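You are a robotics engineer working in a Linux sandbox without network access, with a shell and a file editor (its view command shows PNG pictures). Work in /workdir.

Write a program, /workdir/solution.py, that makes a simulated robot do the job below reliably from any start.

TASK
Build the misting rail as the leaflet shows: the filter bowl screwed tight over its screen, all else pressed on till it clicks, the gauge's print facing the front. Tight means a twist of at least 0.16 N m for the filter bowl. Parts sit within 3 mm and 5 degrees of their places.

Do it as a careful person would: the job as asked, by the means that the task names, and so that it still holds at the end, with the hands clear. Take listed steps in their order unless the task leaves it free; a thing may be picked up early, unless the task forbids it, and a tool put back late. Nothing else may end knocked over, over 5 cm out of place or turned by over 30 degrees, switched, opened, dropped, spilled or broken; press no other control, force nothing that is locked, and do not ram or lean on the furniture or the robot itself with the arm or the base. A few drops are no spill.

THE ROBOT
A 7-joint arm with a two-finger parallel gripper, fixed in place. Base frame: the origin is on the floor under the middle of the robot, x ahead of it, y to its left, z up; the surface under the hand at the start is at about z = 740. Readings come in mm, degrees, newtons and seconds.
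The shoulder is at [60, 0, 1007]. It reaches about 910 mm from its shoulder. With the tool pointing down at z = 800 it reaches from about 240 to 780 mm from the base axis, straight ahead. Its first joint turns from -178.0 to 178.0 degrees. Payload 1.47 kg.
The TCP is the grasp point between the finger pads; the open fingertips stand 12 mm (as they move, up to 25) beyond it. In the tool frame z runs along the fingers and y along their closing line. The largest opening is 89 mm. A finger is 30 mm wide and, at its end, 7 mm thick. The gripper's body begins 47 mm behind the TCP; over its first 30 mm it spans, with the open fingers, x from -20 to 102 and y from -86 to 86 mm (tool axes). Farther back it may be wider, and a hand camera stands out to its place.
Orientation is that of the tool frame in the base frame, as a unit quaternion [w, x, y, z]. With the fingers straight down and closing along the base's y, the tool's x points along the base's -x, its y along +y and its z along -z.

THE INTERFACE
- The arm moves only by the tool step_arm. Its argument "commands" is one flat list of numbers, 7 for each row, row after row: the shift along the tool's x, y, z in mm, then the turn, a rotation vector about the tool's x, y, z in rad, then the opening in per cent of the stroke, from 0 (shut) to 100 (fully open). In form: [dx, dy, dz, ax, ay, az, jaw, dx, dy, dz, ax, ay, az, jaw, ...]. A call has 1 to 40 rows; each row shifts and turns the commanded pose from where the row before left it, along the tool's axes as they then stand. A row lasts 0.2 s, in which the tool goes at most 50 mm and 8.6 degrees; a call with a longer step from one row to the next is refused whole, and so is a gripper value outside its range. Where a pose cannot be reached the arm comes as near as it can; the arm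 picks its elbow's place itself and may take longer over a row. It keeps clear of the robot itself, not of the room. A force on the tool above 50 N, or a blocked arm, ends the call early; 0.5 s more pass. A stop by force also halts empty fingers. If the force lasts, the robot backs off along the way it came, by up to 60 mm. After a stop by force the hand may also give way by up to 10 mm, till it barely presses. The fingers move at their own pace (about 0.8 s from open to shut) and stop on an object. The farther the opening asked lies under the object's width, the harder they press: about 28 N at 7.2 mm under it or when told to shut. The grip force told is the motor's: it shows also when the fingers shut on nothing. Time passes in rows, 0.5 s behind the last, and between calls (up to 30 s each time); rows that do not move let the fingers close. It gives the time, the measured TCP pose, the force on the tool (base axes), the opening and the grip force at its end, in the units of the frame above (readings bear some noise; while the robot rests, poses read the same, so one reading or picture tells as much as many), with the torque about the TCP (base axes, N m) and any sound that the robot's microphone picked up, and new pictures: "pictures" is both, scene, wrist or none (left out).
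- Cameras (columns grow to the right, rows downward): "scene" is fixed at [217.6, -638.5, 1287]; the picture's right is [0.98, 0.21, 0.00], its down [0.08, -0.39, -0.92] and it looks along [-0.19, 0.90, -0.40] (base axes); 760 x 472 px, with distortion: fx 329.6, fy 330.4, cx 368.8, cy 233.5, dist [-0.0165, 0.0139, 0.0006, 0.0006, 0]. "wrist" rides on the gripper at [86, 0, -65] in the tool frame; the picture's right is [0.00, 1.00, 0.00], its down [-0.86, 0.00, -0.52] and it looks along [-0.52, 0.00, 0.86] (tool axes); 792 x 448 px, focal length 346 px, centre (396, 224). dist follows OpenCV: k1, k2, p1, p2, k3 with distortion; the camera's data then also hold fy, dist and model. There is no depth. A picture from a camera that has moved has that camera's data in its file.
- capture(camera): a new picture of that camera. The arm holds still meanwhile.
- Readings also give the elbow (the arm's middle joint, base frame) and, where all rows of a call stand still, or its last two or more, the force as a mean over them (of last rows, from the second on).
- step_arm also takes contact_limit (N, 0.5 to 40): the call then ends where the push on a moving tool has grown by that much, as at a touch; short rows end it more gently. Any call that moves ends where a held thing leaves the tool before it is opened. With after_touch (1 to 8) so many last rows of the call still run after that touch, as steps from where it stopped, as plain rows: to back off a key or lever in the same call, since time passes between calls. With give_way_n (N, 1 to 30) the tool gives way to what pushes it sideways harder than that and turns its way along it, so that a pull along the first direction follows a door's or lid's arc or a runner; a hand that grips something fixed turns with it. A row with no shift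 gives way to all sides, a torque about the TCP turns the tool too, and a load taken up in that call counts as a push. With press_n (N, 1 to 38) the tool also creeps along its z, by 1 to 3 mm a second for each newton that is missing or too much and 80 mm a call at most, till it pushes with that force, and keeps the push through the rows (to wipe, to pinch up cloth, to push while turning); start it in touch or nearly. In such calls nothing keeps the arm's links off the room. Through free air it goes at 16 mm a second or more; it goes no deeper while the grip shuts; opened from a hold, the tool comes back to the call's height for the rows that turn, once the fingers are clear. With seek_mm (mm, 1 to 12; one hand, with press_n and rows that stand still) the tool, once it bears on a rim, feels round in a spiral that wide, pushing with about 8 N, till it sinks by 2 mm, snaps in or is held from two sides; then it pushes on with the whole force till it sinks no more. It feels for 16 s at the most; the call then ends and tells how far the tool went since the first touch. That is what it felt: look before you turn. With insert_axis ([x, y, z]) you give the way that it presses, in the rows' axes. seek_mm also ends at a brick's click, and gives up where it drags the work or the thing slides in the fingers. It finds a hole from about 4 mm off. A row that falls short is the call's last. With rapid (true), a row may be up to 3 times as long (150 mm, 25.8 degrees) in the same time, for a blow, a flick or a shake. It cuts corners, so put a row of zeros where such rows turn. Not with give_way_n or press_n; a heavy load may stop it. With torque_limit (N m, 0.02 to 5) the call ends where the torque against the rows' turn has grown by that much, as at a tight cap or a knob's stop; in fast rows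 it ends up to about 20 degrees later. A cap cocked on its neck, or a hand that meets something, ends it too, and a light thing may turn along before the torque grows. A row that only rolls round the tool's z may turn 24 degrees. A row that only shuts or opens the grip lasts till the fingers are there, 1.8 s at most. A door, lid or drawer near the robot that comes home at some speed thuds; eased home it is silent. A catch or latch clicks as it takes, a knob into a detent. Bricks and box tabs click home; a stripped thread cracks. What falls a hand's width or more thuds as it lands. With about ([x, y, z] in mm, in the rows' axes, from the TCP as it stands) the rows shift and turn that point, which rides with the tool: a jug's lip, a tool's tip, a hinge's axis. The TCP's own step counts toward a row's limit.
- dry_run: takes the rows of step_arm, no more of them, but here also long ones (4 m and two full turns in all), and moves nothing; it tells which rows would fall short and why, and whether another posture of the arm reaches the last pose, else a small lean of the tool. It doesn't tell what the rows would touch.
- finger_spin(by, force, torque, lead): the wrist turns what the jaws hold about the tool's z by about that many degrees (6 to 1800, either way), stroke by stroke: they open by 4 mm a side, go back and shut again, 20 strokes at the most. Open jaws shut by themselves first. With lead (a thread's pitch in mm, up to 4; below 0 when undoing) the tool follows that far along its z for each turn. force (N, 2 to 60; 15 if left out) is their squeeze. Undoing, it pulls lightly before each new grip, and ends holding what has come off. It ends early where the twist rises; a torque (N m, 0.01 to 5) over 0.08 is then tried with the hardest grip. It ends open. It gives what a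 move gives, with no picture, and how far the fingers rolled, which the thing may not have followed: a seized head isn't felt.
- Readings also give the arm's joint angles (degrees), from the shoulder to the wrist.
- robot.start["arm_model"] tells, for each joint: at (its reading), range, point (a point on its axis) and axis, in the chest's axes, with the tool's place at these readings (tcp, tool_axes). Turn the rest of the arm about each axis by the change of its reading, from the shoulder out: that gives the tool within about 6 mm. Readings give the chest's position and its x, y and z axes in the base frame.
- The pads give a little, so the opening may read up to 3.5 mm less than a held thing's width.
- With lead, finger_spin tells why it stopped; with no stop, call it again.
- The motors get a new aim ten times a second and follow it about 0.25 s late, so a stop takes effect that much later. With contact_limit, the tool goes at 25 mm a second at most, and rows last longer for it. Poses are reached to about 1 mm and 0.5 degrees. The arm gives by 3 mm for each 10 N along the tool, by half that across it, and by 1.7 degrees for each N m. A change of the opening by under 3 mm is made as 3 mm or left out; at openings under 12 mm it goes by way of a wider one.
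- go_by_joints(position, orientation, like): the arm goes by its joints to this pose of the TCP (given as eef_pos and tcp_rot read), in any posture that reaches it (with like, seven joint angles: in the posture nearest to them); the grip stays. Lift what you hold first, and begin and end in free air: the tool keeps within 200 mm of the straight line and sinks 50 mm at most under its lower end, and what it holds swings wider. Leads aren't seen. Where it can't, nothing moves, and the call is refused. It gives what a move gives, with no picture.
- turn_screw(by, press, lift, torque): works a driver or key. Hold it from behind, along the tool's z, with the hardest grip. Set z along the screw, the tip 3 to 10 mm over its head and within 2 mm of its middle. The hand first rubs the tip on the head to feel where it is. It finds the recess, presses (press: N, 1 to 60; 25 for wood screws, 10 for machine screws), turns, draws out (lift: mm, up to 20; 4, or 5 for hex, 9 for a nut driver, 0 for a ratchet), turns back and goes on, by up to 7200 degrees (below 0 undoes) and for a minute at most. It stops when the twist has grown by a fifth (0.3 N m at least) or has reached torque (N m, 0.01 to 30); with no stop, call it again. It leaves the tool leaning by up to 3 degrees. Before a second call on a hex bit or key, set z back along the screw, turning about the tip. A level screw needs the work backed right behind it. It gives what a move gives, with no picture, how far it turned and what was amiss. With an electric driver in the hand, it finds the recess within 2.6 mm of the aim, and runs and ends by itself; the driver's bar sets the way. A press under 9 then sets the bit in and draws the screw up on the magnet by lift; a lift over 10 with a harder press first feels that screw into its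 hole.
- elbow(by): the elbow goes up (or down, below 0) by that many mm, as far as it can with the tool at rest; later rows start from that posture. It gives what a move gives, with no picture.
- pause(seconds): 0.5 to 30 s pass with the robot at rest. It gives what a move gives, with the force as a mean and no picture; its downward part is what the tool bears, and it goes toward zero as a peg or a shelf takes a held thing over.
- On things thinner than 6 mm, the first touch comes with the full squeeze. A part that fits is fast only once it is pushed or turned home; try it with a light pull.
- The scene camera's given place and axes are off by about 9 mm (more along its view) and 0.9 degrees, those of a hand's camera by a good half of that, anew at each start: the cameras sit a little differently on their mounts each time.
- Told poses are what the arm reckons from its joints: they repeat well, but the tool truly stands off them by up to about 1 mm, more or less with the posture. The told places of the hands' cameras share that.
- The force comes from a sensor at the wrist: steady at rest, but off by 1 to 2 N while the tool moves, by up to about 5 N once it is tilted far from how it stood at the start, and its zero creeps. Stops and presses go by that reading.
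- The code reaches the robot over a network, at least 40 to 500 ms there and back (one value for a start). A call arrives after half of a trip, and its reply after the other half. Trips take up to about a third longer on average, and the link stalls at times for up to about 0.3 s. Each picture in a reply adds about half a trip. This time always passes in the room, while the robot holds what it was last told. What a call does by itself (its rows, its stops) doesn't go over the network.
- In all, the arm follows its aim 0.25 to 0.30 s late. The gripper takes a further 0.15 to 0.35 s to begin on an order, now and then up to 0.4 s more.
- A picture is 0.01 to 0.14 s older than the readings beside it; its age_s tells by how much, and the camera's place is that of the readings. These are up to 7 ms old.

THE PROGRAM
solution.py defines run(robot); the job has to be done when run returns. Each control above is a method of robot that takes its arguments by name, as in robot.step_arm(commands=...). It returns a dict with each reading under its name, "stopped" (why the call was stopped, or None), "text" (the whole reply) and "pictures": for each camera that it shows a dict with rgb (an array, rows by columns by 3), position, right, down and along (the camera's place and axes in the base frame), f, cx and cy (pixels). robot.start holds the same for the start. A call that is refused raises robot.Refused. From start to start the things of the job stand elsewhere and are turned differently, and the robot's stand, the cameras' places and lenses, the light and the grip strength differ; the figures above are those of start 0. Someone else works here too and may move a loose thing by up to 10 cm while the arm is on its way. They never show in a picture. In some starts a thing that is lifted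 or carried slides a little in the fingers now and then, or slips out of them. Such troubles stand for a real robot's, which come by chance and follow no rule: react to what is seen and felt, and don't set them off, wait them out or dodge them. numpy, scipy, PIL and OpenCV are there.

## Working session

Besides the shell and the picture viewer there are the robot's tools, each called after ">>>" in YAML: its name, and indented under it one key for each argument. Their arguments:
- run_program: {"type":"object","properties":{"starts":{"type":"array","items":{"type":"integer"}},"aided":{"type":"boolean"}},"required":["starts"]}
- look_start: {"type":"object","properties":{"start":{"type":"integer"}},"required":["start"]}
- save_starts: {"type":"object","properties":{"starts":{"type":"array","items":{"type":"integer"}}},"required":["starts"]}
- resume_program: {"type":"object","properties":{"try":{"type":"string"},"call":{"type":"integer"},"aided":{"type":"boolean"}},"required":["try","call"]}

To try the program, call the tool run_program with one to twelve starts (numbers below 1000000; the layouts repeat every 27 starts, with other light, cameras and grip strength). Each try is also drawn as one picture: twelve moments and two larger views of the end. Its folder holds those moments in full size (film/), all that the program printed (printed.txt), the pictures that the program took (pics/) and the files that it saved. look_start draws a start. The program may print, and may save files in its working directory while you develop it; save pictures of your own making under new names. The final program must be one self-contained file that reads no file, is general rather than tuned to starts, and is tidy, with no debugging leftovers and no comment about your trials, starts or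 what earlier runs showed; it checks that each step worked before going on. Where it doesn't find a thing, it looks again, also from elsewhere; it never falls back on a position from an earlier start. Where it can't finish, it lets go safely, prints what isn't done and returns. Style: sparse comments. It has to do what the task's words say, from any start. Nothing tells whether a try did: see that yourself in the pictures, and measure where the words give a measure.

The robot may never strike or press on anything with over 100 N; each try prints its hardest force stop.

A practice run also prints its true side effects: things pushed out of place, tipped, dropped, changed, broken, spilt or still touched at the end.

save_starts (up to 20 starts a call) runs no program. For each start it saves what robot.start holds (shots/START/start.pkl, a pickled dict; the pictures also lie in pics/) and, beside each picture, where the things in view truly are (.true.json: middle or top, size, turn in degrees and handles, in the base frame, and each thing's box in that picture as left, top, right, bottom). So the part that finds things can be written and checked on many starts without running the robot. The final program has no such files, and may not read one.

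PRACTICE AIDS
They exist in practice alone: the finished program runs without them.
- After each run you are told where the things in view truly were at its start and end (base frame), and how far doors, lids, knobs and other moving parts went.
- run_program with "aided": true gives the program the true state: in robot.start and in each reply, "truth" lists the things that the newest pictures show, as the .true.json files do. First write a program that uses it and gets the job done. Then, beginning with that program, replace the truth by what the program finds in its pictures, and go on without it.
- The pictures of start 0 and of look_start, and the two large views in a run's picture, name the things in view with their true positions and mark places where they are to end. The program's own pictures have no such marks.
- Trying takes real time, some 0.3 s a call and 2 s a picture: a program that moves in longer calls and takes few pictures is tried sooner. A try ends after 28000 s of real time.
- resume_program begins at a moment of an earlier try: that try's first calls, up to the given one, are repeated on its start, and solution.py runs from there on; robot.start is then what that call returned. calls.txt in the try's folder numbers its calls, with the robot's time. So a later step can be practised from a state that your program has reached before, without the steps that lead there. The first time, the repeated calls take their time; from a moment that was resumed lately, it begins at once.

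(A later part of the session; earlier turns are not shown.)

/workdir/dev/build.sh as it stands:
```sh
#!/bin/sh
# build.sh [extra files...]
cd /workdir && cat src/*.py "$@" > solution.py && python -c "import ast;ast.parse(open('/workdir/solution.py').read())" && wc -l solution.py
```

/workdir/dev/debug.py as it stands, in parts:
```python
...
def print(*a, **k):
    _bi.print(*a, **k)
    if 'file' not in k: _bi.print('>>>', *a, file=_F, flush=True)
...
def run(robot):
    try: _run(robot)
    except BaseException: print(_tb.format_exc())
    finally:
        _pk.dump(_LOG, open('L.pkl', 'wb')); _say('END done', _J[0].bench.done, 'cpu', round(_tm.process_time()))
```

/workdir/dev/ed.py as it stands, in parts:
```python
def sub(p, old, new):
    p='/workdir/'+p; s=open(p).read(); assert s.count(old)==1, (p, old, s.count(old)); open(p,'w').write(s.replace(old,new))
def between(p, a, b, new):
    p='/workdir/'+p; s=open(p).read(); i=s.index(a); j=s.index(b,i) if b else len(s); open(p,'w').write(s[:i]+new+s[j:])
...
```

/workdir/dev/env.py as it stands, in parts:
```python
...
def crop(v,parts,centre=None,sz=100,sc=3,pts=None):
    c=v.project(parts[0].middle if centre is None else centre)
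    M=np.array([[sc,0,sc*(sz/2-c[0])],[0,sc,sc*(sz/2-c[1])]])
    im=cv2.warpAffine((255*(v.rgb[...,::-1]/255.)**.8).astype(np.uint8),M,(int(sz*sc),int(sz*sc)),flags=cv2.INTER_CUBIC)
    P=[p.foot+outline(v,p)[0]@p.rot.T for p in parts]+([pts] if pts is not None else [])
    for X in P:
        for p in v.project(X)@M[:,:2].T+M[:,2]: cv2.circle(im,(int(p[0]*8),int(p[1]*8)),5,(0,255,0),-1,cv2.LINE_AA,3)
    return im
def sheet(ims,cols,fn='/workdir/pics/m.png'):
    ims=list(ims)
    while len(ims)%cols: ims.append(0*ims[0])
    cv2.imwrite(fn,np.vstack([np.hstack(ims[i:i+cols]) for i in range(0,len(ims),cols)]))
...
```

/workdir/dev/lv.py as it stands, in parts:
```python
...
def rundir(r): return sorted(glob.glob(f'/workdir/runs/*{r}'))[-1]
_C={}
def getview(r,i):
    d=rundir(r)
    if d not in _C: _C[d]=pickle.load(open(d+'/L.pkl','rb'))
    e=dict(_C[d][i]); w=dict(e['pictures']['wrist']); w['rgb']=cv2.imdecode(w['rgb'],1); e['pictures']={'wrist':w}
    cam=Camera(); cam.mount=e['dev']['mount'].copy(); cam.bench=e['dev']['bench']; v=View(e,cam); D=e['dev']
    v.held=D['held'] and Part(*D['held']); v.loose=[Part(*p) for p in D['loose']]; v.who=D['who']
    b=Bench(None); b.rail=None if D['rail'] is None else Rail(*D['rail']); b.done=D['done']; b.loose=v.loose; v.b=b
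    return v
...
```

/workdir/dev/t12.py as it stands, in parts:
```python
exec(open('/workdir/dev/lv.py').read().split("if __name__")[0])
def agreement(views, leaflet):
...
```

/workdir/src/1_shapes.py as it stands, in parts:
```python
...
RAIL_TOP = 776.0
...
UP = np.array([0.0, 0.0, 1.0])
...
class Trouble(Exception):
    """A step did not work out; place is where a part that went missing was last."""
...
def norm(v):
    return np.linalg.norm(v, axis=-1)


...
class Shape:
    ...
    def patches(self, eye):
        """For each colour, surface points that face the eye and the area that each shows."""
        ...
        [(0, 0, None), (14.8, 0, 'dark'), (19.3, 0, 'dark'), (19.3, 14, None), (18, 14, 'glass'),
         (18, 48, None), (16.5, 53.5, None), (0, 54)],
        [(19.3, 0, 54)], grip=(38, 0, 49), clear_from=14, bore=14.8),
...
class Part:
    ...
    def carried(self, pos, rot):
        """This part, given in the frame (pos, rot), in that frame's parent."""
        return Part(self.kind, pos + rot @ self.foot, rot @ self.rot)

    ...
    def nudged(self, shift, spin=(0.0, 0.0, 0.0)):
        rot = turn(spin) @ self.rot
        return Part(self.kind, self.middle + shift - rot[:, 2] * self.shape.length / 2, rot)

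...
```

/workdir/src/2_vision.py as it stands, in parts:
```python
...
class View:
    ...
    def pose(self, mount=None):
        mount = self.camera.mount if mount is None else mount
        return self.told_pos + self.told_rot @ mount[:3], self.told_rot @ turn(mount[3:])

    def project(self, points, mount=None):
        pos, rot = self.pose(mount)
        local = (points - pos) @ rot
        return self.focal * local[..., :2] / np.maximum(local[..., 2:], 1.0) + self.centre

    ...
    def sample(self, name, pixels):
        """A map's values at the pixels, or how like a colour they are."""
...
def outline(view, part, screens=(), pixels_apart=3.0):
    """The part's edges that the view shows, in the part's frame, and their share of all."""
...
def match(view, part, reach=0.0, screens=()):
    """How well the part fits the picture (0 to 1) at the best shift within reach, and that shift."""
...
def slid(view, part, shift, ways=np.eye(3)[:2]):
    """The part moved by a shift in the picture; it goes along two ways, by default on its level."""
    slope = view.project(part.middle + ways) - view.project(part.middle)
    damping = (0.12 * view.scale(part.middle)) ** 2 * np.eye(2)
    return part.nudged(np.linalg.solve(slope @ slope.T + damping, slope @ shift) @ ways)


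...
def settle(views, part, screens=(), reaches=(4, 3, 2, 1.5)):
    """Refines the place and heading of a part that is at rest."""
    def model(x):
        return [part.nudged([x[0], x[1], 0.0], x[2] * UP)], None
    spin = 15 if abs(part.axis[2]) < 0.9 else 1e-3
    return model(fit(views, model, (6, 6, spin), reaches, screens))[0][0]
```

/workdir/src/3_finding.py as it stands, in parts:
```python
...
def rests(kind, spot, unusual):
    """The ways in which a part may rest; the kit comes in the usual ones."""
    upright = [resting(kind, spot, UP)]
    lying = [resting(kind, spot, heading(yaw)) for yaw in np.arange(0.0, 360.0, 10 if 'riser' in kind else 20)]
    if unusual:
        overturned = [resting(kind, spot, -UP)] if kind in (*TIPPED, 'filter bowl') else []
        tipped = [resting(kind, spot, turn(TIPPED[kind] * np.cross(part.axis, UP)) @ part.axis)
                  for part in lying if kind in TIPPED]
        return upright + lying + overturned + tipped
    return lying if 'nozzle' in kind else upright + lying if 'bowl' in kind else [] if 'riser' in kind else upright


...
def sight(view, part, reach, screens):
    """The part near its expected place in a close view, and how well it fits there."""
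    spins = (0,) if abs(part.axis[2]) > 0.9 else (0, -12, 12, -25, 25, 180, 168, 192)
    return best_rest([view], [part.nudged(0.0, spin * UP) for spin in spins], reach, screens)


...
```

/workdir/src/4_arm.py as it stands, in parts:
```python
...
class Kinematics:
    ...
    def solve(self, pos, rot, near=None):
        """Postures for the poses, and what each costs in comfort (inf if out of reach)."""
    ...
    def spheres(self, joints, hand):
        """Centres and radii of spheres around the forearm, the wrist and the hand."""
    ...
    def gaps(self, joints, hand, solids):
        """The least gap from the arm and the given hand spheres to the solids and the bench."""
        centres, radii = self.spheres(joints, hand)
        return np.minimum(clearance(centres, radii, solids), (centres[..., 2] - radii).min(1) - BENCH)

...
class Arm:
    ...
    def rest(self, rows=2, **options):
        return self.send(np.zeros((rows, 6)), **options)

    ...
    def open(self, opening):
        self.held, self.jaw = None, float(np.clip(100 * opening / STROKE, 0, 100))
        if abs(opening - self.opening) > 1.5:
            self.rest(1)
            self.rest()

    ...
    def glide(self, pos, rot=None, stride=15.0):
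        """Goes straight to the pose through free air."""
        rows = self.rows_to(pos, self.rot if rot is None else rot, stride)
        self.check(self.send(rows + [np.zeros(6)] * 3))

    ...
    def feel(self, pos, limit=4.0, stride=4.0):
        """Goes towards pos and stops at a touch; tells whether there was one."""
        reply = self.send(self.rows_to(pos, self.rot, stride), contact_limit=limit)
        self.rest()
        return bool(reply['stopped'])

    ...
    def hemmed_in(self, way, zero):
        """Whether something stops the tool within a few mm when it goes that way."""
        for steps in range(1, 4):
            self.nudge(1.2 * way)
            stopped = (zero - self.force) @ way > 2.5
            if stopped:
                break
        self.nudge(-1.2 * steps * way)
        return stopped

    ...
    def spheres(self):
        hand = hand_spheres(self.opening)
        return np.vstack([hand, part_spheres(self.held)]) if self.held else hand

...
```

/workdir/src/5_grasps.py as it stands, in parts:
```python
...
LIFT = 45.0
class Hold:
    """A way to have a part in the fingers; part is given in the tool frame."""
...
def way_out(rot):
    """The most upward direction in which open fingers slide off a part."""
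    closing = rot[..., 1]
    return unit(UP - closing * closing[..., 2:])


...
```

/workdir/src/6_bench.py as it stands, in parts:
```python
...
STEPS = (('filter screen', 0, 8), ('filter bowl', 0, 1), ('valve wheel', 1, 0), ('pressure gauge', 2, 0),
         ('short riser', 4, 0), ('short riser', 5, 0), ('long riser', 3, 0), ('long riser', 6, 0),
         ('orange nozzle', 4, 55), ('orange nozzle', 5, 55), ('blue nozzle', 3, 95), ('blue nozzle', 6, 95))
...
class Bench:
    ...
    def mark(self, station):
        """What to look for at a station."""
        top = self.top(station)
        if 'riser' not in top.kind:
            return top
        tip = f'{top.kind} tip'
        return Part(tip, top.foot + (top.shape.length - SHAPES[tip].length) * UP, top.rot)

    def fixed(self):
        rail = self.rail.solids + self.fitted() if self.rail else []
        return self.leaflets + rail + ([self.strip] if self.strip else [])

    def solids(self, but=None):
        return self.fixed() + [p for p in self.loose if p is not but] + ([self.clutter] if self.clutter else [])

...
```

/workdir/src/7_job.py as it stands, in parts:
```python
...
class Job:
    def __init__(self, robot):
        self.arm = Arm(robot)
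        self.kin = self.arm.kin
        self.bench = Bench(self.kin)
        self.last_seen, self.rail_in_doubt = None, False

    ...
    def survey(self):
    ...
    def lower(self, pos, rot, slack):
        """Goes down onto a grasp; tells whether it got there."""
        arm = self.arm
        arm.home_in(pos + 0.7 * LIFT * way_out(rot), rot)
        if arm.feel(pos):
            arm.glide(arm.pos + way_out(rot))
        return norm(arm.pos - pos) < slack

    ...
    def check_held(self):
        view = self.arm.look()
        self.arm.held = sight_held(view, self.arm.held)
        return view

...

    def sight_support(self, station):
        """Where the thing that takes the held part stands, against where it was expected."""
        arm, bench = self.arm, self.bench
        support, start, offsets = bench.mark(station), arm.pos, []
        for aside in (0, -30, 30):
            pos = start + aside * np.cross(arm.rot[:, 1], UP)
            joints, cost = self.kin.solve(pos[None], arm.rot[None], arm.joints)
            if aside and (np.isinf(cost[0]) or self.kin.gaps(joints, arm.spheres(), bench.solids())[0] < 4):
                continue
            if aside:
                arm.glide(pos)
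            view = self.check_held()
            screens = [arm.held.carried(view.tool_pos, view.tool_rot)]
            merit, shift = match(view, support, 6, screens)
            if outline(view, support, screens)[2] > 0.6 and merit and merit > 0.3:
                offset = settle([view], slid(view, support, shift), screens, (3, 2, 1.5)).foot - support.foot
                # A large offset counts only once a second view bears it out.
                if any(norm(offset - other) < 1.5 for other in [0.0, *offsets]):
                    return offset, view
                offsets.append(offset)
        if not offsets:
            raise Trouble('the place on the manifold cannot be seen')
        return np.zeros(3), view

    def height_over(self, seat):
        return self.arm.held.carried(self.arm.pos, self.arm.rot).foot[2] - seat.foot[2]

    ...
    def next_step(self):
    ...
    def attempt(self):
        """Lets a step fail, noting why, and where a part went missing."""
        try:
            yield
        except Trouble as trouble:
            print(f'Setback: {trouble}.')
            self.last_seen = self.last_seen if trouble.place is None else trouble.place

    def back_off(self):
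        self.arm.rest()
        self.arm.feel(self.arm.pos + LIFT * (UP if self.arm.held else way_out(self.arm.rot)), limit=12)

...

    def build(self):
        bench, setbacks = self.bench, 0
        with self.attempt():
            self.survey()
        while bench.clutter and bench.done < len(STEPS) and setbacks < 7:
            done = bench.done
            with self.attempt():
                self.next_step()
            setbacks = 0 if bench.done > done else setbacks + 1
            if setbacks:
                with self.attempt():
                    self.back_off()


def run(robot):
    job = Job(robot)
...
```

```bash
cd /workdir; cat dev/lv.py; cat dev/debug.py; cat dev/ed.py; cat dev/env.py; ls runs | tail -12
```

```text
exec(open('/workdir/dev/env.py').read())
def rundir(r): return sorted(glob.glob(f'/workdir/runs/*{r}'))[-1]
_C={}
def getview(r,i):
    d=rundir(r)
    if d not in _C: _C[d]=pickle.load(open(d+'/L.pkl','rb'))
    e=dict(_C[d][i]); w=dict(e['pictures']['wrist']); w['rgb']=cv2.imdecode(w['rgb'],1); e['pictures']={'wrist':w}
    cam=Camera(); cam.mount=e['dev']['mount'].copy(); cam.bench=e['dev']['bench']; v=View(e,cam); D=e['dev']
    v.held=D['held'] and Part(*D['held']); v.loose=[Part(*p) for p in D['loose']]; v.who=D['who']
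    b=Bench(None); b.rail=None if D['rail'] is None else Rail(*D['rail']); b.done=D['done']; b.loose=v.loose; v.b=b
    return v
def overlay(v,sc=1.0):
    im=cv2.resize((255*(v.rgb[...,::-1]/255.)**.8).astype(np.uint8),None,fx=sc,fy=sc,interpolation=cv2.INTER_CUBIC)
    P=v.loose+([v.held.carried(v.tool_pos,v.tool_rot)] if v.held else [])+([v.b.top(i) for i in range(7)] if v.b.rail else [])
    for p in P:
        if (p.middle-v.pose()[0])@v.pose()[1][:,2]<30: continue
        for u in (v.project(p.foot+outline(v,p,(),6)[0]@p.rot.T)+.5)*sc-.5: cv2.circle(im,(int(u[0]*8),int(u[1]*8)),6,(0,255,0),-1,cv2.LINE_AA,3)
    return im
if __name__=='__main__':
    r=sys.argv[1]; mode=sys.argv[2]; ims=[]
    for i in map(int,sys.argv[3:]):
        v=getview(r,i)
        ims.append(label(overlay(v,1.6)[:560,353:913].copy() if mode=='c' else overlay(v,.8),f"{i} {v.who[-2]}"))
    sheet(ims,min(len(ims),3))


import pickle as _pk, time as _tm, traceback as _tb
np.set_printoptions(precision=1, suppress=True, linewidth=200)
_LOG, _J = [], []
_F = open('log.txt', 'w')
def _say(*a): print(f"[{_J[0].arm.clock:.0f}]", *a, flush=True, file=_F)
import builtins as _bi
def print(*a, **k):
    _bi.print(*a, **k)
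    if 'file' not in k: _bi.print('>>>', *a, file=_F, flush=True)
def _fmt(x):
    if isinstance(x, Part): return f"{x.kind}@{x.foot.round(1)}" + ('' if x.axis[2] > .9999 else f"/{x.axis.round(2).tolist()}")
    if isinstance(x, Hold): return f"hold({'skew ' if x.skew else ''}{x.lean:.0f},w{x.width:.0f},c{x.cost:.1f})"
    if isinstance(x, (tuple, list)): return '(' + ' '.join(_fmt(y) for y in x) + ')'
    if isinstance(x, np.ndarray): return str(x.round(1)) if x.ndim == 1 and len(x) < 4 else '.'
    if isinstance(x, (float, np.floating)): return f"{x:.2f}"
    return str(x) if isinstance(x, (int, str, bool, np.bool_)) or x is None else '.'
_note = Arm.note
def _n(self, reply):
    self.clock = reply['clock']
    if _J and (reply.get('heard') or (reply.get('stopped') and 'changed by as much' not in reply['stopped'])): _say('   !', reply.get('heard'), reply.get('stopped'))
    if _J and self.held and reply['gripper_width'] < self.held_width - 6:
        _say('  LOST', self.held.kind, 'from', self.pos, 'at', np.array(reply['eef_pos']), [f.name for f in _tb.extract_stack()[-8:-1]], reply['text'][-300:].replace('\n', ' | '))
    return _note(self, reply)
Arm.note = _n
_rest = Arm.rest
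def _r(self, rows=2, **o):
    reply = _rest(self, rows, **o)
    if o.get('pictures'):
        e = {k: v for k, v in reply.items() if k != 'text'}; e['pictures'] = {'wrist': dict(reply['pictures']['wrist'])}
        e['pictures']['wrist']['rgb'] = cv2.imencode('.png', reply['pictures']['wrist']['rgb'])[1]
        h = self.held; b = _J[0].bench
        e['dev'] = dict(held=h and (h.kind, h.foot, h.rot), mount=self.camera.mount.copy(), bench=self.camera.bench, done=b.done, rail=b.rail and b.rail.pose,
                        loose=[(p.kind, p.foot, p.rot) for p in b.loose], who=[f.name for f in _tb.extract_stack()[-7:-1]])
        _LOG.append(e); self.npic = len(_LOG) - 1
        if h and reply.get('truth'):
            w = h.carried(self.pos, self.rot); T = reply['truth']; T = T['things'] if isinstance(T, dict) else T
            T = [t for t in T if t['name'] == h.kind]
            if T:
                t = min(T, key=lambda t: norm(np.array(t['centre']) - w.middle)); d = np.array(t['centre']) - w.middle
                _say(f"  TRUTH #{self.npic} {h.kind} d(tool) {d @ self.rot} dz {d[2]:.1f} tilt {t['tilt']} (thought {np.degrees(np.arccos(np.clip(w.axis[2], -1, 1))):.0f}) lean {Hold(h, 0).lean:.0f}")
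    return reply
Arm.rest = _r
def _trace(cls, name, args=True, after=None):
    f = getattr(cls, name) if cls else globals()[name]
    def g(*a, **k):
        t = _tm.process_time(); r = f(*a, **k); t = _tm.process_time() - t
        _say(name, _fmt(a[1:] if cls else a) if args else '', '->', _fmt(r), after(*a) if after else '', f"{t:.0f}s" if t > 2 else ''); return r
    setattr(cls, name, g) if cls else globals().__setitem__(name, g)
_trace(Job, 'survey', after=lambda j: f"rail {j.bench.rail.pose} mount {j.arm.camera.mount} lf {len(j.bench.leaflets)//2} spots {len(j.bench.spots)} missing {j.bench.missing()}")
_trace(Bench, 'plan'); _trace(Bench, 'plan_slide'); _trace(Job, 'locate_rail', after=lambda j: j.bench.rail.pose)
_trace(Bench, 'adopt', False, after=lambda b, *a: b.missing())
_trace(None, 'sight', False, after=lambda *a: f"#{_J[0].arm.npic}")
_sh = sight_held
def sight_held(view, held):
    r = _sh(view, held)
    _say(f"  held #{_J[0].arm.npic} m{rate([view], r.carried(view.tool_pos, view.tool_rot)):.2f} dmid(tool) {r.middle - held.middle} tip {Hold(r, 0).lean - Hold(held, 0).lean:.1f}"); return r
_rd = read_dial
def read_dial(views, g):
    r = _rd(views, g); _say(f"  dial {bearing(r.rot[:, 0]):.1f} (was {bearing(g.rot[:, 0]):.1f})"); return r
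_trace(Job, 'sight_support', False); _trace(Job, 'press_on_top', False); _trace(Job, 'screw_tight', False, after=lambda j, *a: j.arm.pos[2] - LIFT)
_trace(Job, 'set_down', False, after=lambda j, *a: _fmt(j.bench.loose[-1]))
_shut = Arm.shut
def _s(self): _shut(self); _say('  shut', self.opening)
Arm.shut = _s
_feel = Arm.feel
def _f(self, pos, *a, **k):
    r = _feel(self, pos, *a, **k)
    if r or norm(self.pos - pos) > 1.5 or self.held: _say('  feel', r, 'left', self.pos - pos, 'F', self.force)
    return r
Arm.feel = _f
_bear = Arm.bear
def _b(self, force, zero, *a):
    p, t = self.pos, self.clock; _bear(self, force, zero, *a)
    _say(f'  bear {force}: moved', self.pos - p, 'F', self.force - zero, f'{self.clock - t:.0f}s')
Arm.bear = _b
_trace(Job, 'caught', False, after=lambda j, *a: f"z {j.arm.held.carried(j.arm.pos, j.arm.rot).foot[2]:.1f}"); _trace(Job, 'put_back')
_seat = Job.seat_held
def _sd(self, seat, *a):
    r = _seat(self, seat, *a); self.aimed = seat; return r
Job.seat_held = _sd
_lg = Job.let_go
def _l(self, zero):
    a = self.arm; _bear(a, .5, zero)
    if getattr(self, 'aimed', None) and a.held:
        d = a.held.carried(a.pos, a.rot).foot - self.aimed.foot; lv = np.cross(a.rot[:, 1], UP)
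        _say(f"  LANDED {a.held.kind} lean {Hold(a.held, 0).lean:.0f} err x {d @ lv:.1f} y {d @ a.rot[:, 1]:.1f} z {d[2]:.1f}"); self.aimed = None
    _lg(self, zero)
Job.let_go = _l
_call = Arm.call
def _c(self, control, **a):
    z = self.pos[2]; r = _call(self, control, **a)
    if control == 'finger_spin': _say('  spin', a, f'z {z:.1f} -> {self.pos[2]:.1f}', r['text'][:230].replace('\n', ' | '))
    return r
Arm.call = _c
_ph = Job.press_home
def _p(self, zero, force, depth):
    _say(f'  press from depth allowance {depth:.1f}'); return _ph(self, zero, force, depth)
Job.press_home = _p
_gl = Arm.glide
def _g(self, pos, rot=None, stride=15.0):
    return _gl(self, pos, rot, stride)
Arm.glide = _g
_init = Job.__init__
class _R:
    def __init__(s, robot): s._r = robot; s.n = 0
    def __getattr__(s, name):
        f = getattr(s._r, name)
        if name in ('start', 'Refused'): return f
        def g(**k):
            s.n += 1
            if s.n > 1500: raise KeyboardInterrupt
            try: return f(**k)
            except s._r.Refused as e:
                _say('  refusal', name, str(e)[:300], _J[0].arm.joints, np.array(k.get('like', 0))); raise
        return g
def _i(self, robot): _init(self, _R(robot)); _J[:] = [self]; _LOG.clear()
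Job.__init__ = _i
_run = run
def run(robot):
    try: _run(robot)
    except BaseException: print(_tb.format_exc())
    finally:
        _pk.dump(_LOG, open('L.pkl', 'wb')); _say('END done', _J[0].bench.done, 'cpu', round(_tm.process_time()))
def sub(p, old, new):
    p='/workdir/'+p; s=open(p).read(); assert s.count(old)==1, (p, old, s.count(old)); open(p,'w').write(s.replace(old,new))
def between(p, a, b, new):
    p='/workdir/'+p; s=open(p).read(); i=s.index(a); j=s.index(b,i) if b else len(s); open(p,'w').write(s[:i]+new+s[j:])
S,V,F,A,G,B,J,D='src/1_shapes.py src/2_vision.py src/3_finding.py src/4_arm.py src/5_grasps.py src/6_bench.py src/7_job.py dev/debug.py'.split()
import glob,pickle,sys,time
for f in sorted(glob.glob('/workdir/src/*.py')): exec(compile(open(f).read(),f,'exec'))
np.set_printoptions(precision=2,suppress=True,linewidth=200)
TR=pickle.load(open('/workdir/sv/truth.pkl','rb'))
def load(s,n=4):
    L=pickle.load(open(f'/workdir/sv/{s}.pkl','rb')); cam=Camera(); V=[View(o,cam) for o in L[:n]]; cam.balance(V); return V
def tpart(t):
    ax=UP if t.get('tilt',0)<45 else heading(t['yaw'])
    return resting(t['name'],np.array(t['centre']),ax,PEG_FOOT if 'riser' in t['name'] and t['centre'][2]>780 else BENCH)
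def trail(s):
    m=[t for t in TR[s] if t['name']=='mist manifold'][0]; c=np.array(m['centre'])+3.2*heading(m['yaw']); return Rail(c[0],c[1],m['yaw'])
def crop(v,parts,centre=None,sz=100,sc=3,pts=None):
    c=v.project(parts[0].middle if centre is None else centre)
    M=np.array([[sc,0,sc*(sz/2-c[0])],[0,sc,sc*(sz/2-c[1])]])
    im=cv2.warpAffine((255*(v.rgb[...,::-1]/255.)**.8).astype(np.uint8),M,(int(sz*sc),int(sz*sc)),flags=cv2.INTER_CUBIC)
    P=[p.foot+outline(v,p)[0]@p.rot.T for p in parts]+([pts] if pts is not None else [])
    for X in P:
        for p in v.project(X)@M[:,:2].T+M[:,2]: cv2.circle(im,(int(p[0]*8),int(p[1]*8)),5,(0,255,0),-1,cv2.LINE_AA,3)
    return im
def sheet(ims,cols,fn='/workdir/pics/m.png'):
    ims=list(ims)
    while len(ims)%cols: ims.append(0*ims[0])
    cv2.imwrite(fn,np.vstack([np.hstack(ims[i:i+cols]) for i in range(0,len(ims),cols)]))
def label(im,t): cv2.putText(im,t,(3,14),0,.45,(0,255,255),1); return im
021_start3
021_start35
022_start21
022_start35
023_start21
023_start35
025_start0
025_start1
025_start2
025_start4
025_start5
025_start6
```

```bash
cd /workdir; cat > /tmp/a1.py <<'E'
__name__='x'
exec(open('/workdir/dev/lv.py').read())
v=getview('025_start1',27)
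p=[q for q in v.loose if q.kind=='filter bowl'][0]
print(p.foot,p.axis,(v.pose()[0]-p.foot)@p.rot)
print(outline(v,p)[2], [(c,len(s),a.sum()) for c,s,a in p.shape.patches((v.pose()[0]-p.foot)@p.rot)])
print(match(v,p,14), match(v,p,0))
for c,s,a in p.shape.patches((v.pose()[0]-p.foot)@p.rot):
    print(c, v.sample('tone',v.project(p.foot+s@p.rot.T)).round(2))
sheet([crop(v,[p],sz=200,sc=3),crop(v,[],p.middle,sz=200,sc=3)],2)
E
python3 /tmp/a1.py; grep -n "bowl" runs/025_start1/log.txt | head -30
```

```text
[694.14 581.19 740.  ] [0. 0. 1.] [  7.33   6.43 188.42]
1.0 []
(0.01782335046260437, array([-0.49,  1.49])) (0.015616676700866246, array([0., 0.]))
21:[189] plan (filter bowl@[690.2 584.1 740. ] filter bowl@[638.  396.9 777. ] ()) -> (hold(45,w38,c0.4) . . filter bowl@[516. 408. 740.])  
23:>>> Setback: the filter bowl is not where it was seen.
26:[213] plan (filter bowl@[694.1 581.2 740. ] filter bowl@[638.  396.9 777. ] ()) -> (hold(45,w38,c0.4) . . filter bowl@[516. 408. 740.])  
28:>>> Setback: the filter bowl is not where it was seen.
30:[240] plan (filter bowl@[694.1 581.  740. ] filter bowl@[638.  396.9 777. ] ()) -> (hold(45,w38,c0.4) . . filter bowl@[516. 408. 740.])  
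32:>>> Setback: the filter bowl is not where it was seen.
34:[267] plan (filter bowl@[694.2 581.2 740. ] filter bowl@[638.  396.9 777. ] ()) -> (hold(45,w38,c0.4) . . filter bowl@[516. 408. 740.])  
36:>>> Setback: the filter bowl is not where it was seen.
37:[294] adopt  -> None ['filter bowl'] 5s
38:[345] adopt  -> None ['filter bowl'] 5s
40:[402] adopt  -> None ['filter bowl'] 5s
41:>>> Setback: the filter bowl was not found.
42:[422] adopt  -> None ['filter bowl'] 6s
43:[467] adopt  -> None ['filter bowl'] 5s
45:[529] adopt  -> None ['filter bowl'] 5s
46:>>> Setback: the filter bowl was not found.
47:[551] adopt  -> None ['filter bowl'] 7s
48:[601] adopt  -> None ['filter bowl'] 4s
50:[659] adopt  -> None ['filter bowl'] 5s
51:>>> Setback: the filter bowl was not found.
52:>>> Not fitted: filter bowl, valve wheel, pressure gauge, short riser, short riser, long riser, long riser, orange nozzle, orange nozzle, blue nozzle, blue nozzle
```

View /workdir/pics/m.png

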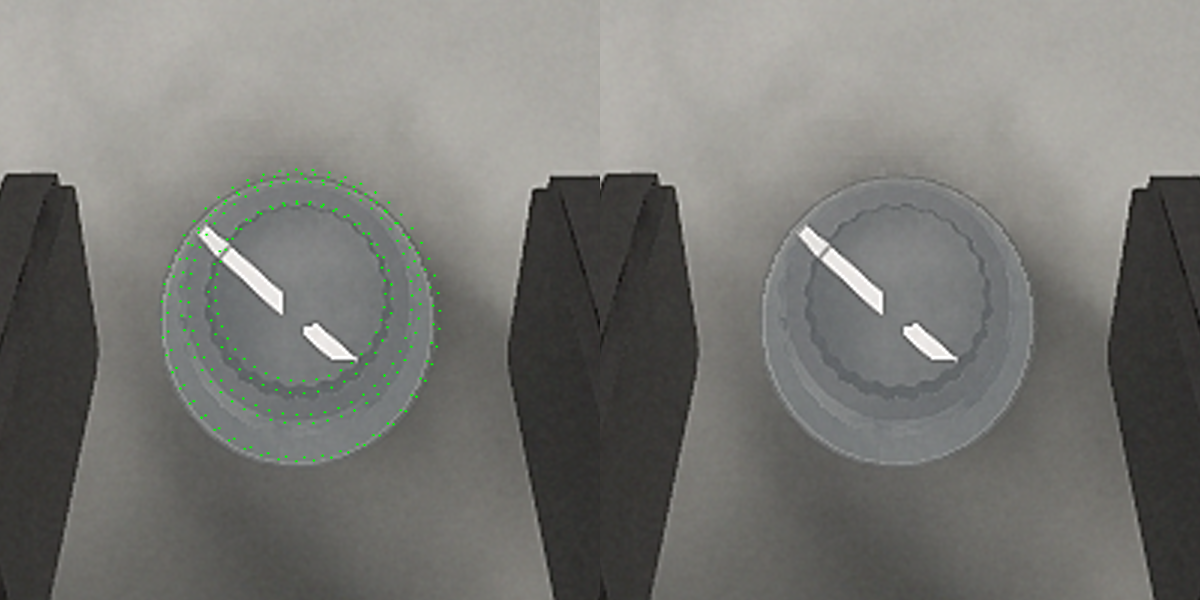

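```bash
cd /workdir; cat > /tmp/e.py <<'E'
exec(open('/workdir/dev/ed.py').read())
sub(S,"(18, 48, None), (16.5, 53.5, None), (0, 54)]","(18, 48, None), (16.5, 53.5, 'glass'), (0, 54)]")
E
python3 /tmp/e.py; cat > /tmp/a1.py <<'E'
__name__='x'
exec(open('/workdir/dev/lv.py').read())
ims=[]
for i in (27,31,35):
  v=getview('025_start1',i)
  p=[q for q in v.loose if q.kind=='filter bowl']
  if not p: continue
  p=p[0]
  m,s=sight(v,p,14,v.b.fixed()); print(i,v.who,m,s.foot,p.foot)
  ims.append(crop(v,[s],sz=150,sc=3))
sheet(ims,3)
E
python3 /tmp/a1.py; cat dev/t3.py; grep -i "bowl" runs/025_start1/*.txt | head
```

```text
27 ['run', 'run', 'build', 'next_step', 'take', 'look'] 0.538972417208098 [693.34 581.02 740.  ] [694.14 581.19 740.  ]
31 ['run', 'run', 'build', 'next_step', 'take', 'look'] 0.5312078190376757 [693.39 581.18 740.  ] [694.11 581.03 740.  ]
35 ['run', 'run', 'build', 'next_step', 'take', 'look'] 0.5276361171773792 [693.26 581.26 740.  ] [694.19 581.24 740.  ]
exec(open('/workdir/dev/env.py').read())
KINDS=[k for k in SHAPES if SHAPES[k].grip]
def load2(s):
    L=pickle.load(open(f'/workdir/runs/017_start{s}/L.pkl','rb')); cam=Camera(); V=[View(o,cam) for o in L]; cam.balance(V[:13]); 
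    T={}
    for o in L:
        for t in o['truth']: T[t['name']]=t
    return V,T
if __name__=='__main__':
  for s in map(int,sys.argv[1:]):
    t0=time.time(); V,T=load2(s); lf=find_leaflets(V[:13]); t1=time.time()
    rail=find_rail(V[:13],lf); t2=time.time(); tr=trail(s%27)
    t=T['misting rail leaflet']; R=turn(t['yaw']*UP); o=np.array([*t['centre'][:2],740.])-96*R[:,1]
    print("==",s,end="")
    if rail is None: continue
    rail=align_rail(V[13:],rail,rail.stations,14,True); t3=time.time()

    F,strip=find_parts(V,KINDS,rail.origin,750,lf+[rail.plate,rail.body,rail.inlet]); t4=time.time()
    TP=[tpart(t) for t in TR[s%27] if t['name'] in SHAPES]; used=set(); out=[]
    for m,p in F:
        if m<.36: continue
        k=[i for i,q in enumerate(TP) if q.kind==p.kind and norm(q.middle-p.middle)<8]
        if k and k[0] in used: continue
        if k: used.add(k[0]); q=TP[k[0]]; out.append(f"{p.kind[:9]} {m:.2f} e{norm(q.middle-p.middle):.1f}/{np.degrees(np.arccos(np.clip(q.axis@p.axis,-1,1))):.0f}")
        elif not any(norm(TP[i].foot-p.foot)<25 or norm(TP[i].middle-p.middle)<25 for i in used): out.append(f"FALSE {p.kind} {m:.2f} {p.middle.round()}")
    print("  "," | ".join(o for i,o in enumerate(out) if i>8 or "FALSE" in o or "bo" in o),'MISSING',[q.kind for i,q in enumerate(TP) if i not in used],np.diff([t0,t1,t2,t3,t4]).round(1))
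runs/025_start1/log.txt:[189] plan (filter bowl@[690.2 584.1 740. ] filter bowl@[638.  396.9 777. ] ()) -> (hold(45,w38,c0.4) . . filter bowl@[516. 408. 740.])  
runs/025_start1/log.txt:>>> Setback: the filter bowl is not where it was seen.
runs/025_start1/log.txt:[213] plan (filter bowl@[694.1 581.2 740. ] filter bowl@[638.  396.9 777. ] ()) -> (hold(45,w38,c0.4) . . filter bowl@[516. 408. 740.])  
runs/025_start1/log.txt:>>> Setback: the filter bowl is not where it was seen.
runs/025_start1/log.txt:[240] plan (filter bowl@[694.1 581.  740. ] filter bowl@[638.  396.9 777. ] ()) -> (hold(45,w38,c0.4) . . filter bowl@[516. 408. 740.])  
runs/025_start1/log.txt:>>> Setback: the filter bowl is not where it was seen.
runs/025_start1/log.txt:[267] plan (filter bowl@[694.2 581.2 740. ] filter bowl@[638.  396.9 777. ] ()) -> (hold(45,w38,c0.4) . . filter bowl@[516. 408. 740.])  
runs/025_start1/log.txt:>>> Setback: the filter bowl is not where it was seen.
runs/025_start1/log.txt:[294] adopt  -> None ['filter bowl'] 5s
runs/025_start1/log.txt:[345] adopt  -> None ['filter bowl'] 5s
```

```bash
cd /workdir; for r in runs/025_start{0,2,4,5,6}; do echo == $r; grep -h "sight_support\|LANDED\|Setback\|caught" $r/log.txt | cut -c1-120; done
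```

```text
== runs/025_start0
[123] sight_support  -> ([-0.2  0.2  0. ] .)  
[142]   LANDED filter screen lean 0 err x 0.1 y 1.0 z 0.4
[261] sight_support  -> ([-0.1 -0.5  0. ] .)  
[287] caught  -> True z 783.0 
[400] sight_support  -> ([-0.1  0.1  0. ] .)  
[423]   LANDED valve wheel lean 0 err x -0.0 y 0.8 z 0.0
[458] sight_support  -> ([-0.4 -0.4  0. ] .)  
[479]   LANDED pressure gauge lean 0 err x -0.1 y -0.1 z 0.3
[510] sight_support  -> ([-0.3 -0.2  0. ] .)  
[532]   LANDED short riser lean -0 err x 0.6 y -0.4 z -0.2
[563] sight_support  -> ([-0.5 -0.2  0. ] .)  
[584]   LANDED short riser lean 15 err x 0.2 y 0.4 z -0.6
[613] sight_support  -> ([-0.7 -0.2  0. ] .)  
[631]   LANDED long riser lean -0 err x 0.6 y 0.2 z -0.7
[660] sight_support  -> ([-0.2  0.1  0. ] .)  
[680]   LANDED long riser lean 0 err x -0.3 y 0.2 z -0.3
[720] sight_support  -> ([0. 0. 0.] .)  
[744] caught  -> True z 838.5 
[754]   LANDED orange nozzle lean 75 err x 0.8 y 0.1 z -1.2
>>> Setback: the place on the manifold cannot be seen.
>>> Setback: the place on the manifold cannot be seen.
>>> Setback: the place on the manifold cannot be seen.
>>> Setback: the place on the manifold cannot be seen.
>>> Setback: the place on the manifold cannot be seen.
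>>> Setback: the place on the manifold cannot be seen.
>>> Setback: the place on the manifold cannot be seen.
== runs/025_start2
[187] sight_support  -> ([-0.2  0.2  0. ] .)  
[200]   LANDED filter screen lean -0 err x 1.0 y -0.3 z 0.2
>>> Setback: the filter bowl left the fingers.
[322] sight_support  -> ([-0.6  0.   0. ] .)  
[344] caught  -> True z 781.8 
>>> Setback: the valve wheel left the fingers.
[499] sight_support  -> ([-0.1 -0.   0. ] .)  
[517]   LANDED valve wheel lean -15 err x 0.2 y -0.1 z -0.5
[565] sight_support  -> ([-0.2  0.   0. ] .)  
[585]   LANDED pressure gauge lean -0 err x 0.9 y 0.3 z -0.4
[616] sight_support  -> ([-0.3 -0.1  0. ] .)  
[635]   LANDED short riser lean -0 err x 0.1 y -0.2 z -0.4
[667] sight_support  -> ([0.1 0.1 0. ] .)  
[684]   LANDED short riser lean 15 err x 0.1 y -0.5 z 0.0
[712] sight_support  -> ([-0.1  0.2  0. ] .)  
[730]   LANDED long riser lean 0 err x 0.4 y -0.2 z -0.2
[758] sight_support  -> ([-0.4 -0.   0. ] .)  
[776]   LANDED long riser lean 0 err x 0.2 y 0.9 z -0.3
[814] sight_support  -> ([ 1.1 -0.6  0. ] .)  
[831] caught  -> True z 840.2 
[843]   LANDED orange nozzle lean 75 err x 0.0 y -0.1 z 0.3
[888] sight_support  -> ([-0.8 -1.1  0. ] .)  
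[905] caught  -> True z 837.9 
[913]   LANDED orange nozzle lean 90 err x -0.9 y 0.1 z -1.1
[958] sight_support  -> ([ 1.4 -0.1  0. ] .)  
[976] caught  -> True z 880.1 
[986]   LANDED blue nozzle lean 90 err x 0.5 y -0.3 z -0.3
[1040] sight_support  -> ([-0.8 -0.2  0. ] .)  
[1061] caught  -> True z 878.2 
[1074]   LANDED blue nozzle lean 75 err x -1.7 y -0.4 z 0.0
== runs/025_start4
[123] sight_support  -> ([-0.  -0.3  0. ] .)  
[145]   LANDED filter screen lean -0 err x 0.2 y 1.1 z 0.7
[188] sight_support  -> ([0. 0. 0.] .)  
[212] caught  -> True z 782.9 
[326] sight_support  -> ([ 0.7 -0.1  0. ] .)  
[347]   LANDED valve wheel lean -0 err x 0.0 y 0.8 z -0.2
[392] sight_support  -> ([-0.1 -0.   0. ] .)  
[419]   LANDED pressure gauge lean 0 err x -0.7 y 0.1 z 1.2
[453] sight_support  -> ([-0.2  0.1  0. ] .)  
[474]   LANDED short riser lean -0 err x -0.2 y -0.1 z 0.0
[505] sight_support  -> ([-0.2  0.   0. ] .)  
[521]   LANDED short riser lean -15 err x 0.1 y 0.4 z 0.0
[549] sight_support  -> ([-0.6 -0.4  0. ] .)  
[569]   LANDED long riser lean 0 err x -1.1 y -0.0 z 0.3
[599] sight_support  -> ([-0.8 -0.4  0. ] .)  
[621]   LANDED long riser lean 0 err x -0.8 y -0.2 z 0.5
[662] sight_support  -> ([-1.   0.8  0. ] .)  
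[683] caught  -> True z 841.0 
[697]   LANDED orange nozzle lean 60 err x -0.0 y 0.3 z 0.5
[733] sight_support  -> ([-0.4 -0.9  0. ] .)  
[754] caught  -> True z 841.5 
[764]   LANDED orange nozzle lean 75 err x 0.3 y 0.3 z 1.5
[823] sight_support  -> ([0. 0. 0.] .)  
[840] caught  -> False z 884.3 
[859] caught  -> False z 884.4 
[881] caught  -> True z 880.3 
[890]   LANDED blue nozzle lean 75 err x -2.1 y -1.8 z 1.8
[938] sight_support  -> ([0. 0. 0.] .)  
[954] caught  -> True z 881.3 
[964]   LANDED blue nozzle lean 75 err x -0.6 y 1.8 z 1.9
== runs/025_start5
[124] sight_support  -> ([ 0.3 -0.2  0. ] .)  
[140]   LANDED filter screen lean 30 err x 0.3 y -0.3 z -0.0
[277] sight_support  -> ([-1.2  0.4  0. ] .)  
[300] caught  -> True z 782.5 
[422] sight_support  -> ([-0.3  0.4  0. ] .)  
[440]   LANDED valve wheel lean -0 err x 0.0 y 0.4 z -0.5
[477] sight_support  -> ([-0.1  0.2  0. ] .)  
[496]   LANDED pressure gauge lean -0 err x 0.3 y 0.4 z 0.0
[530] sight_support  -> ([-0.3  0.   0. ] .)  
[551]   LANDED short riser lean 15 err x 0.4 y 0.0 z -0.5
[584] sight_support  -> ([-0.1 -0.3  0. ] .)  
[607]   LANDED short riser lean 15 err x -0.1 y 0.2 z 0.0
[634] sight_support  -> ([-0.4  0.2  0. ] .)  
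[656]   LANDED long riser lean -15 err x -1.3 y -0.5 z 0.6
>>> Setback: the long riser left the fingers.
[742] sight_support  -> ([-0.1  0.   0. ] .)  
[766]   LANDED long riser lean 30 err x -0.0 y 0.0 z -0.2
[844] sight_support  -> ([-0.7 -0.2  0. ] .)  
[864] caught  -> True z 840.9 
[877]   LANDED orange nozzle lean 60 err x 0.5 y -0.3 z 1.8
[926] sight_support  -> ([-0.9 -0.   0. ] .)  
[948] caught  -> True z 839.4 
[958]   LANDED orange nozzle lean 75 err x -0.0 y 0.3 z 0.0
[990] sight_support  -> ([-0.4 -0.5  0. ] .)  
[1012] caught  -> True z 880.8 
[1025]   LANDED blue nozzle lean 75 err x 0.4 y 0.1 z 0.4
[1053] sight_support  -> ([-0.5 -0.7  0. ] .)  
[1075] caught  -> True z 880.9 
[1088]   LANDED blue nozzle lean 75 err x 0.9 y -0.2 z 0.7
== runs/025_start6
[162] sight_support  -> ([ 0.4 -0.1  0. ] .)  
[176]   LANDED filter screen lean -0 err x 0.3 y 1.2 z -1.2
>>> Setback: the filter bowl is not where it was seen.
[365] sight_support  -> ([ 0.2 -1.3  0. ] .)  
[383] caught  -> True z 782.6 
[494] sight_support  -> ([ 0. -0.  0.] .)  
[510]   LANDED valve wheel lean 0 err x 0.1 y 0.1 z 0.2
[546] sight_support  -> ([-0.1 -0.3  0. ] .)  
[569]   LANDED pressure gauge lean 0 err x 0.9 y 0.2 z -0.3
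[598] sight_support  -> ([-0.1 -0.2  0. ] .)  
[615]   LANDED short riser lean -0 err x 0.3 y -0.6 z 0.0
[646] sight_support  -> ([-0.3 -0.3  0. ] .)  
[664]   LANDED short riser lean 15 err x -0.0 y 0.7 z -0.2
[695] sight_support  -> ([ 0.2 -0.   0. ] .)  
[712]   LANDED long riser lean 0 err x 0.5 y -1.1 z -0.4
[744] sight_support  -> ([-0.6 -0.3  0. ] .)  
[762]   LANDED long riser lean 0 err x -0.2 y 0.1 z -0.4
[813] sight_support  -> ([0. 0. 0.] .)  
[832] caught  -> True z 839.5 
[842]   LANDED orange nozzle lean 75 err x 1.9 y 1.0 z -0.0
[889] sight_support  -> ([0. 0. 0.] .)  
[901] caught  -> False z 844.0 
[920] caught  -> True z 839.9 
[929]   LANDED orange nozzle lean 90 err x 2.4 y 0.2 z 0.3
[980] sight_support  -> ([0. 0. 0.] .)  
[998] caught  -> True z 878.4 
[1007]   LANDED blue nozzle lean 90 err x 0.5 y 1.0 z -1.6
[1047] sight_support  -> ([0. 0. 0.] .)  
[1066] caught  -> True z 879.6 
[1075]   LANDED blue nozzle lean 90 err x 2.5 y -0.6 z -0.2
```

```bash
cd /workdir; cat > /tmp/a2.py <<'E'
__name__='x'
exec(open('/workdir/dev/lv.py').read())
for r in ['025_start0','025_start2','025_start4','025_start5','025_start6']:
  getview(r,0); L=_C[rundir(r)]; last=None
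  for i,e in enumerate(L):
    if 'sight_support' in e['dev']['who'] and e['dev']['done']!=last:
      last=e['dev']['done']; v=getview(r,i); sup=v.b.mark(STEPS[last][1]); scr=[v.held.carried(v.tool_pos,v.tool_rot)]
      lv=np.cross(v.tool_rot[:,1],UP)
      if last in (0,1,2,3,8,10): print(r[4:],i,STEPS[last][0][:10].ljust(10),'%3.0f'%Hold(v.held,0).lean,[' '.join('%d'%(9.9*outline(v,sup.nudged(-a*lv-u*UP),scr)[2]) for a in range(-45,46,10)) for u in (-10,0,25)], round(lv@v.tool_rot[:,0],1))
E
python3 /tmp/a2.py
```

```text
start0 20 filter scr   0 ['0 1 3 6 9 9 9 9 9 9', '1 3 5 9 9 9 9 9 9 9', '6 9 9 9 9 9 9 9 9 9'] -1.0
start0 26 filter bow   0 ['0 0 0 1 2 4 7 9 9 9', '0 0 0 1 3 6 9 9 9 9', '0 1 3 5 8 9 9 9 9 9'] -1.0
start0 30 valve whee   0 ['0 0 0 5 9 9 9 9 9 9', '0 0 4 9 9 9 9 9 9 9', '4 9 9 9 9 9 9 9 9 9'] -1.0
start0 34 pressure g   0 ['0 0 0 2 9 9 9 9 9 9', '0 0 1 8 9 9 9 9 9 9', '1 7 9 9 9 9 9 9 9 9'] -1.0
start0 44 orange noz  75 ['0 0 6 9 9 5 0 0 0 2', '0 0 5 9 9 7 3 0 0 0', '0 0 1 8 9 9 9 4 0 0'] -0.3
start2 35 filter scr  -0 ['0 1 2 6 9 9 9 9 9 9', '2 3 5 9 9 9 9 9 9 9', '6 9 9 9 9 9 9 9 9 9'] -1.0
start2 43 filter bow  -0 ['0 0 0 1 2 4 7 9 9 9', '0 0 0 2 3 7 9 9 9 9', '0 1 3 5 8 9 9 9 9 9'] -1.0
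start2 51 valve whee -15 ['0 3 8 9 9 9 9 9 9 9', '4 9 9 9 9 9 9 9 9 9', '9 9 9 9 9 9 9 9 9 9'] -1.0
start2 55 pressure g  -0 ['0 0 0 2 9 9 9 9 9 9', '0 0 1 8 9 9 9 9 9 9', '0 7 9 9 9 9 9 9 9 9'] -1.0
start2 65 orange noz  75 ['0 0 5 9 9 5 0 0 0 3', '0 0 3 9 9 7 2 0 0 0', '0 0 0 7 9 9 7 2 0 0'] -0.3
start2 69 blue nozzl  90 ['0 0 0 5 9 9 5 1 0 0', '0 0 0 2 7 9 9 5 1 0', '0 0 0 0 0 5 9 9 8 4'] 0.0
start4 20 filter scr  -0 ['0 1 2 6 9 9 9 9 9 9', '1 2 4 9 9 9 9 9 9 9', '6 9 9 9 9 9 9 9 9 9'] -1.0
start4 22 filter bow  -0 ['0 0 0 1 2 4 7 9 9 9', '0 0 0 2 3 7 9 9 9 9', '0 1 3 5 8 9 9 9 9 9'] -1.0
start4 26 valve whee  -0 ['0 0 0 4 9 9 9 9 9 9', '0 0 2 9 9 9 9 9 9 9', '4 9 9 9 9 9 9 9 9 9'] -1.0
start4 30 pressure g   0 ['0 0 0 2 9 9 9 9 9 9', '0 0 2 9 9 9 9 9 9 9', '2 8 9 9 9 9 9 9 9 9'] -1.0
start4 40 orange noz  60 ['4 9 9 9 8 1 0 0 5 9', '4 9 9 9 8 2 0 0 2 8', '6 9 9 9 9 5 0 0 0 1'] -0.5
start4 45 blue nozzl  75 ['0 0 7 9 9 5 0 0 0 2', '0 0 5 9 9 7 3 0 0 0', '0 0 1 8 9 9 8 3 0 0'] -0.3
start5 20 filter scr  30 ['6 4 1 0 2 6 9 9 9 9', '5 3 0 0 3 7 9 9 9 9', '4 1 0 0 3 8 9 9 9 9'] -0.9
start5 28 filter bow   0 ['0 0 0 0 2 4 7 9 9 9', '0 0 0 1 3 6 9 9 9 9', '0 1 2 5 8 9 9 9 9 9'] -1.0
start5 32 valve whee  -0 ['0 0 0 4 9 9 9 9 9 9', '0 0 3 9 9 9 9 9 9 9', '4 9 9 9 9 9 9 9 9 9'] -1.0
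start5 36 pressure g  -0 ['0 0 0 2 9 9 9 9 9 9', '0 0 1 8 9 9 9 9 9 9', '0 7 9 9 9 9 9 9 9 9'] -1.0
start5 54 orange noz  60 ['7 9 9 9 7 1 0 0 6 9', '7 9 9 9 8 2 0 0 4 8', '8 9 9 9 9 6 0 0 0 3'] -0.5
start5 59 blue nozzl  75 ['0 2 9 9 9 6 0 0 0 2', '0 1 8 9 9 8 3 0 0 0', '0 0 4 9 9 9 9 4 0 0'] -0.3
start6 22 filter scr  -0 ['0 1 2 4 8 9 9 9 9 9', '0 2 3 7 9 9 9 9 9 9', '3 6 9 9 9 9 9 9 9 9'] -1.0
start6 34 filter bow  -0 ['0 0 0 0 2 3 7 9 9 9', '0 0 0 1 3 6 9 9 9 9', '0 0 1 4 7 9 9 9 9 9'] -1.0
start6 38 valve whee   0 ['0 0 0 2 8 9 9 9 9 9', '0 0 1 7 9 9 9 9 9 9', '0 5 9 9 9 9 9 9 9 9'] -1.0
start6 42 pressure g   0 ['0 0 0 1 8 9 9 9 9 9', '0 0 1 5 9 9 9 9 9 9', '0 4 9 9 9 9 9 9 9 9'] -1.0
start6 52 orange noz  75 ['0 2 9 9 9 6 1 0 0 1', '0 1 8 9 9 8 4 0 0 0', '0 0 5 9 9 9 9 5 0 0'] -0.3
start6 58 blue nozzl  90 ['0 0 5 9 9 9 8 4 0 0', '0 0 3 8 9 9 9 7 4 0', '0 0 0 2 7 9 9 9 9 8'] 0.0
```

```bash
cd /workdir; cat > /tmp/e.py <<'E'
exec(open('/workdir/dev/ed.py').read())
between(J,"    def sight_support(","    def height_over",'''    def side_views(self, view, thing):
        """Places near the tool's own from which the held part hides least of a thing, the best first."""
        arm = self.arm
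        shifts = np.arange(-40.0, 41.0, 10.0)[:, None] * np.cross(arm.rot[:, 1], UP)
        joints, cost = self.kin.solve(arm.pos + shifts, np.tile(arm.rot, (len(shifts), 1, 1)), arm.joints)
        free = np.isfinite(cost) & (self.kin.gaps(joints, arm.spheres(), self.bench.solids()) > 4)
        held = [arm.held.carried(arm.pos, arm.rot)]
        return [arm.pos + shift for shift in sorted(
            shifts[free | (norm(shifts) == 0)],
            key=lambda shift: norm(shift) / 200 - outline(view, thing.nudged(-shift), held)[2])]

    def sight_support(self, station):
        """Where the thing that takes the held part stands, against where it was expected."""
        arm, support, offsets = self.arm, self.bench.mark(station), []
        view = self.check_held()
        for pos in self.side_views(view, support)[:3]:
            if norm(pos - arm.pos) > 3:
                arm.glide(pos)
                view = self.check_held()
            screens = [arm.held.carried(view.tool_pos, view.tool_rot)]
            merit, shift = match(view, support, 6, screens)
            if merit and merit > 0.3:
                offset = settle([view], slid(view, support, shift), screens, (3, 2, 1.5)).foot - support.foot
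                # A large offset counts only once a second view bears it out.
                if any(norm(offset - other) < 1.5 for other in [0.0, *offsets]):
                    return offset, view
                offsets.append(offset)
        if not offsets and self.setbacks < 2:
            raise Trouble('the place on the manifold cannot be seen')
        return np.zeros(3), view

''')
sub(J,"self.last_seen, self.rail_in_doubt = None, False","self.last_seen, self.rail_in_doubt, self.setbacks = None, False, 0")
between(J,"    def build(self):","def run(",'''    def build(self):
        bench = self.bench
        with self.attempt():
            self.survey()
        while bench.clutter and bench.done < len(STEPS) and self.setbacks < 7:
            done = bench.done
            with self.attempt():
                self.next_step()
            self.setbacks = 0 if bench.done > done else self.setbacks + 1
            if self.setbacks:
                with self.attempt():
                    self.back_off()


''')
sub(J,'''        self.arm.rest()
        self.arm.feel(self.arm.pos + LIFT * (UP if self.arm.held else way_out(self.arm.rot)), limit=12)''','''        arm = self.arm
        arm.rest()
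        if arm.pos[2] < RAIL_TOP + 180:
            arm.feel(arm.pos + LIFT * (UP if arm.held else way_out(arm.rot)), limit=12)''')
sub(A,"stopped = (zero - self.force) @ way > 2.5","stopped = (zero - self.force) @ way > 2")
E
python3 /tmp/e.py; dev/build.sh dev/debug.py; grep -h LOST runs/*/log.txt | cut -c1-220; cat dev/sum.py
```

```text
2040 solution.py
[225]   LOST filter bowl from [ 71.7 570.7 771.5] at [ 71.7 570.8 816.3] ['take', 'rise', '_g', 'glide', 'send', '_c', 'call'] 2, 25.3, 64.9, 55.1] | elbow: [119.0, 213.0, 1206.0] | joints allow a turn about the tool's z
[452]   LOST valve wheel from [-10.8 621.6 773.9] at [-10.9 621.6 819.2] ['take', 'rise', '_g', 'glide', 'send', '_c', 'call'] .4, -1.1, 54.5, 136.8] | elbow: [37.9, 224.0, 1201.3] | joints allow a turn about the tool's 
[682]   LOST long riser from [516.7 234.4 860.5] at [516.4 233.9 897.2] ['take', 'rise', '_g', 'glide', 'send', '_c', 'call'] 7, -17.7, 83.8, 140.9] | elbow: [206.0, 119.9, 1237.0] | joints allow a turn about the tool's 
import sys,re,glob
import numpy as np
for d in sorted(glob.glob(f'/workdir/runs/{sys.argv[1]}_start*'),key=lambda d:int(d.split('start')[1])):
    L=open(d+'/log.txt').read().splitlines(); print('==',d.split('/')[-1],L[-1], 'refusals',sum('refusal' in l for l in L),'setdowns',sum('set_down' in l[:20] for l in L))
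    for i,l in enumerate(L):
        show='>>> S' in l or 'LOST' in l or 'press_on_top ' in l[:25] or 'Error' in l or ('caught' in l and 'False' in l) or 'plan_slide' in l or (' ! ' in l and 'snap None' not in l and 'torque asked' not in l and 'click None' not in l)
        m=re.search(r'TRUTH.*d\(tool\) \[(.*)\] dz .* tilt (\d+) \(thought (\d+)',l)
        if m and (np.linalg.norm(np.array(m[1].split(),float))>2.8 or abs(int(m[2])-int(m[3]))>3): show=True; l+=L[i+1][6:]
        m=re.search(r'held #.*dmid\(tool\) \[(.*)\] tip (.*)',l)
        if m and (np.linalg.norm(np.array(m[1].split(),float))>2.8 or abs(float(m[2]))>3): show=True
        if show: print('  ',l[:int(sys.argv[2]) if len(sys.argv)>2 else 170])
```

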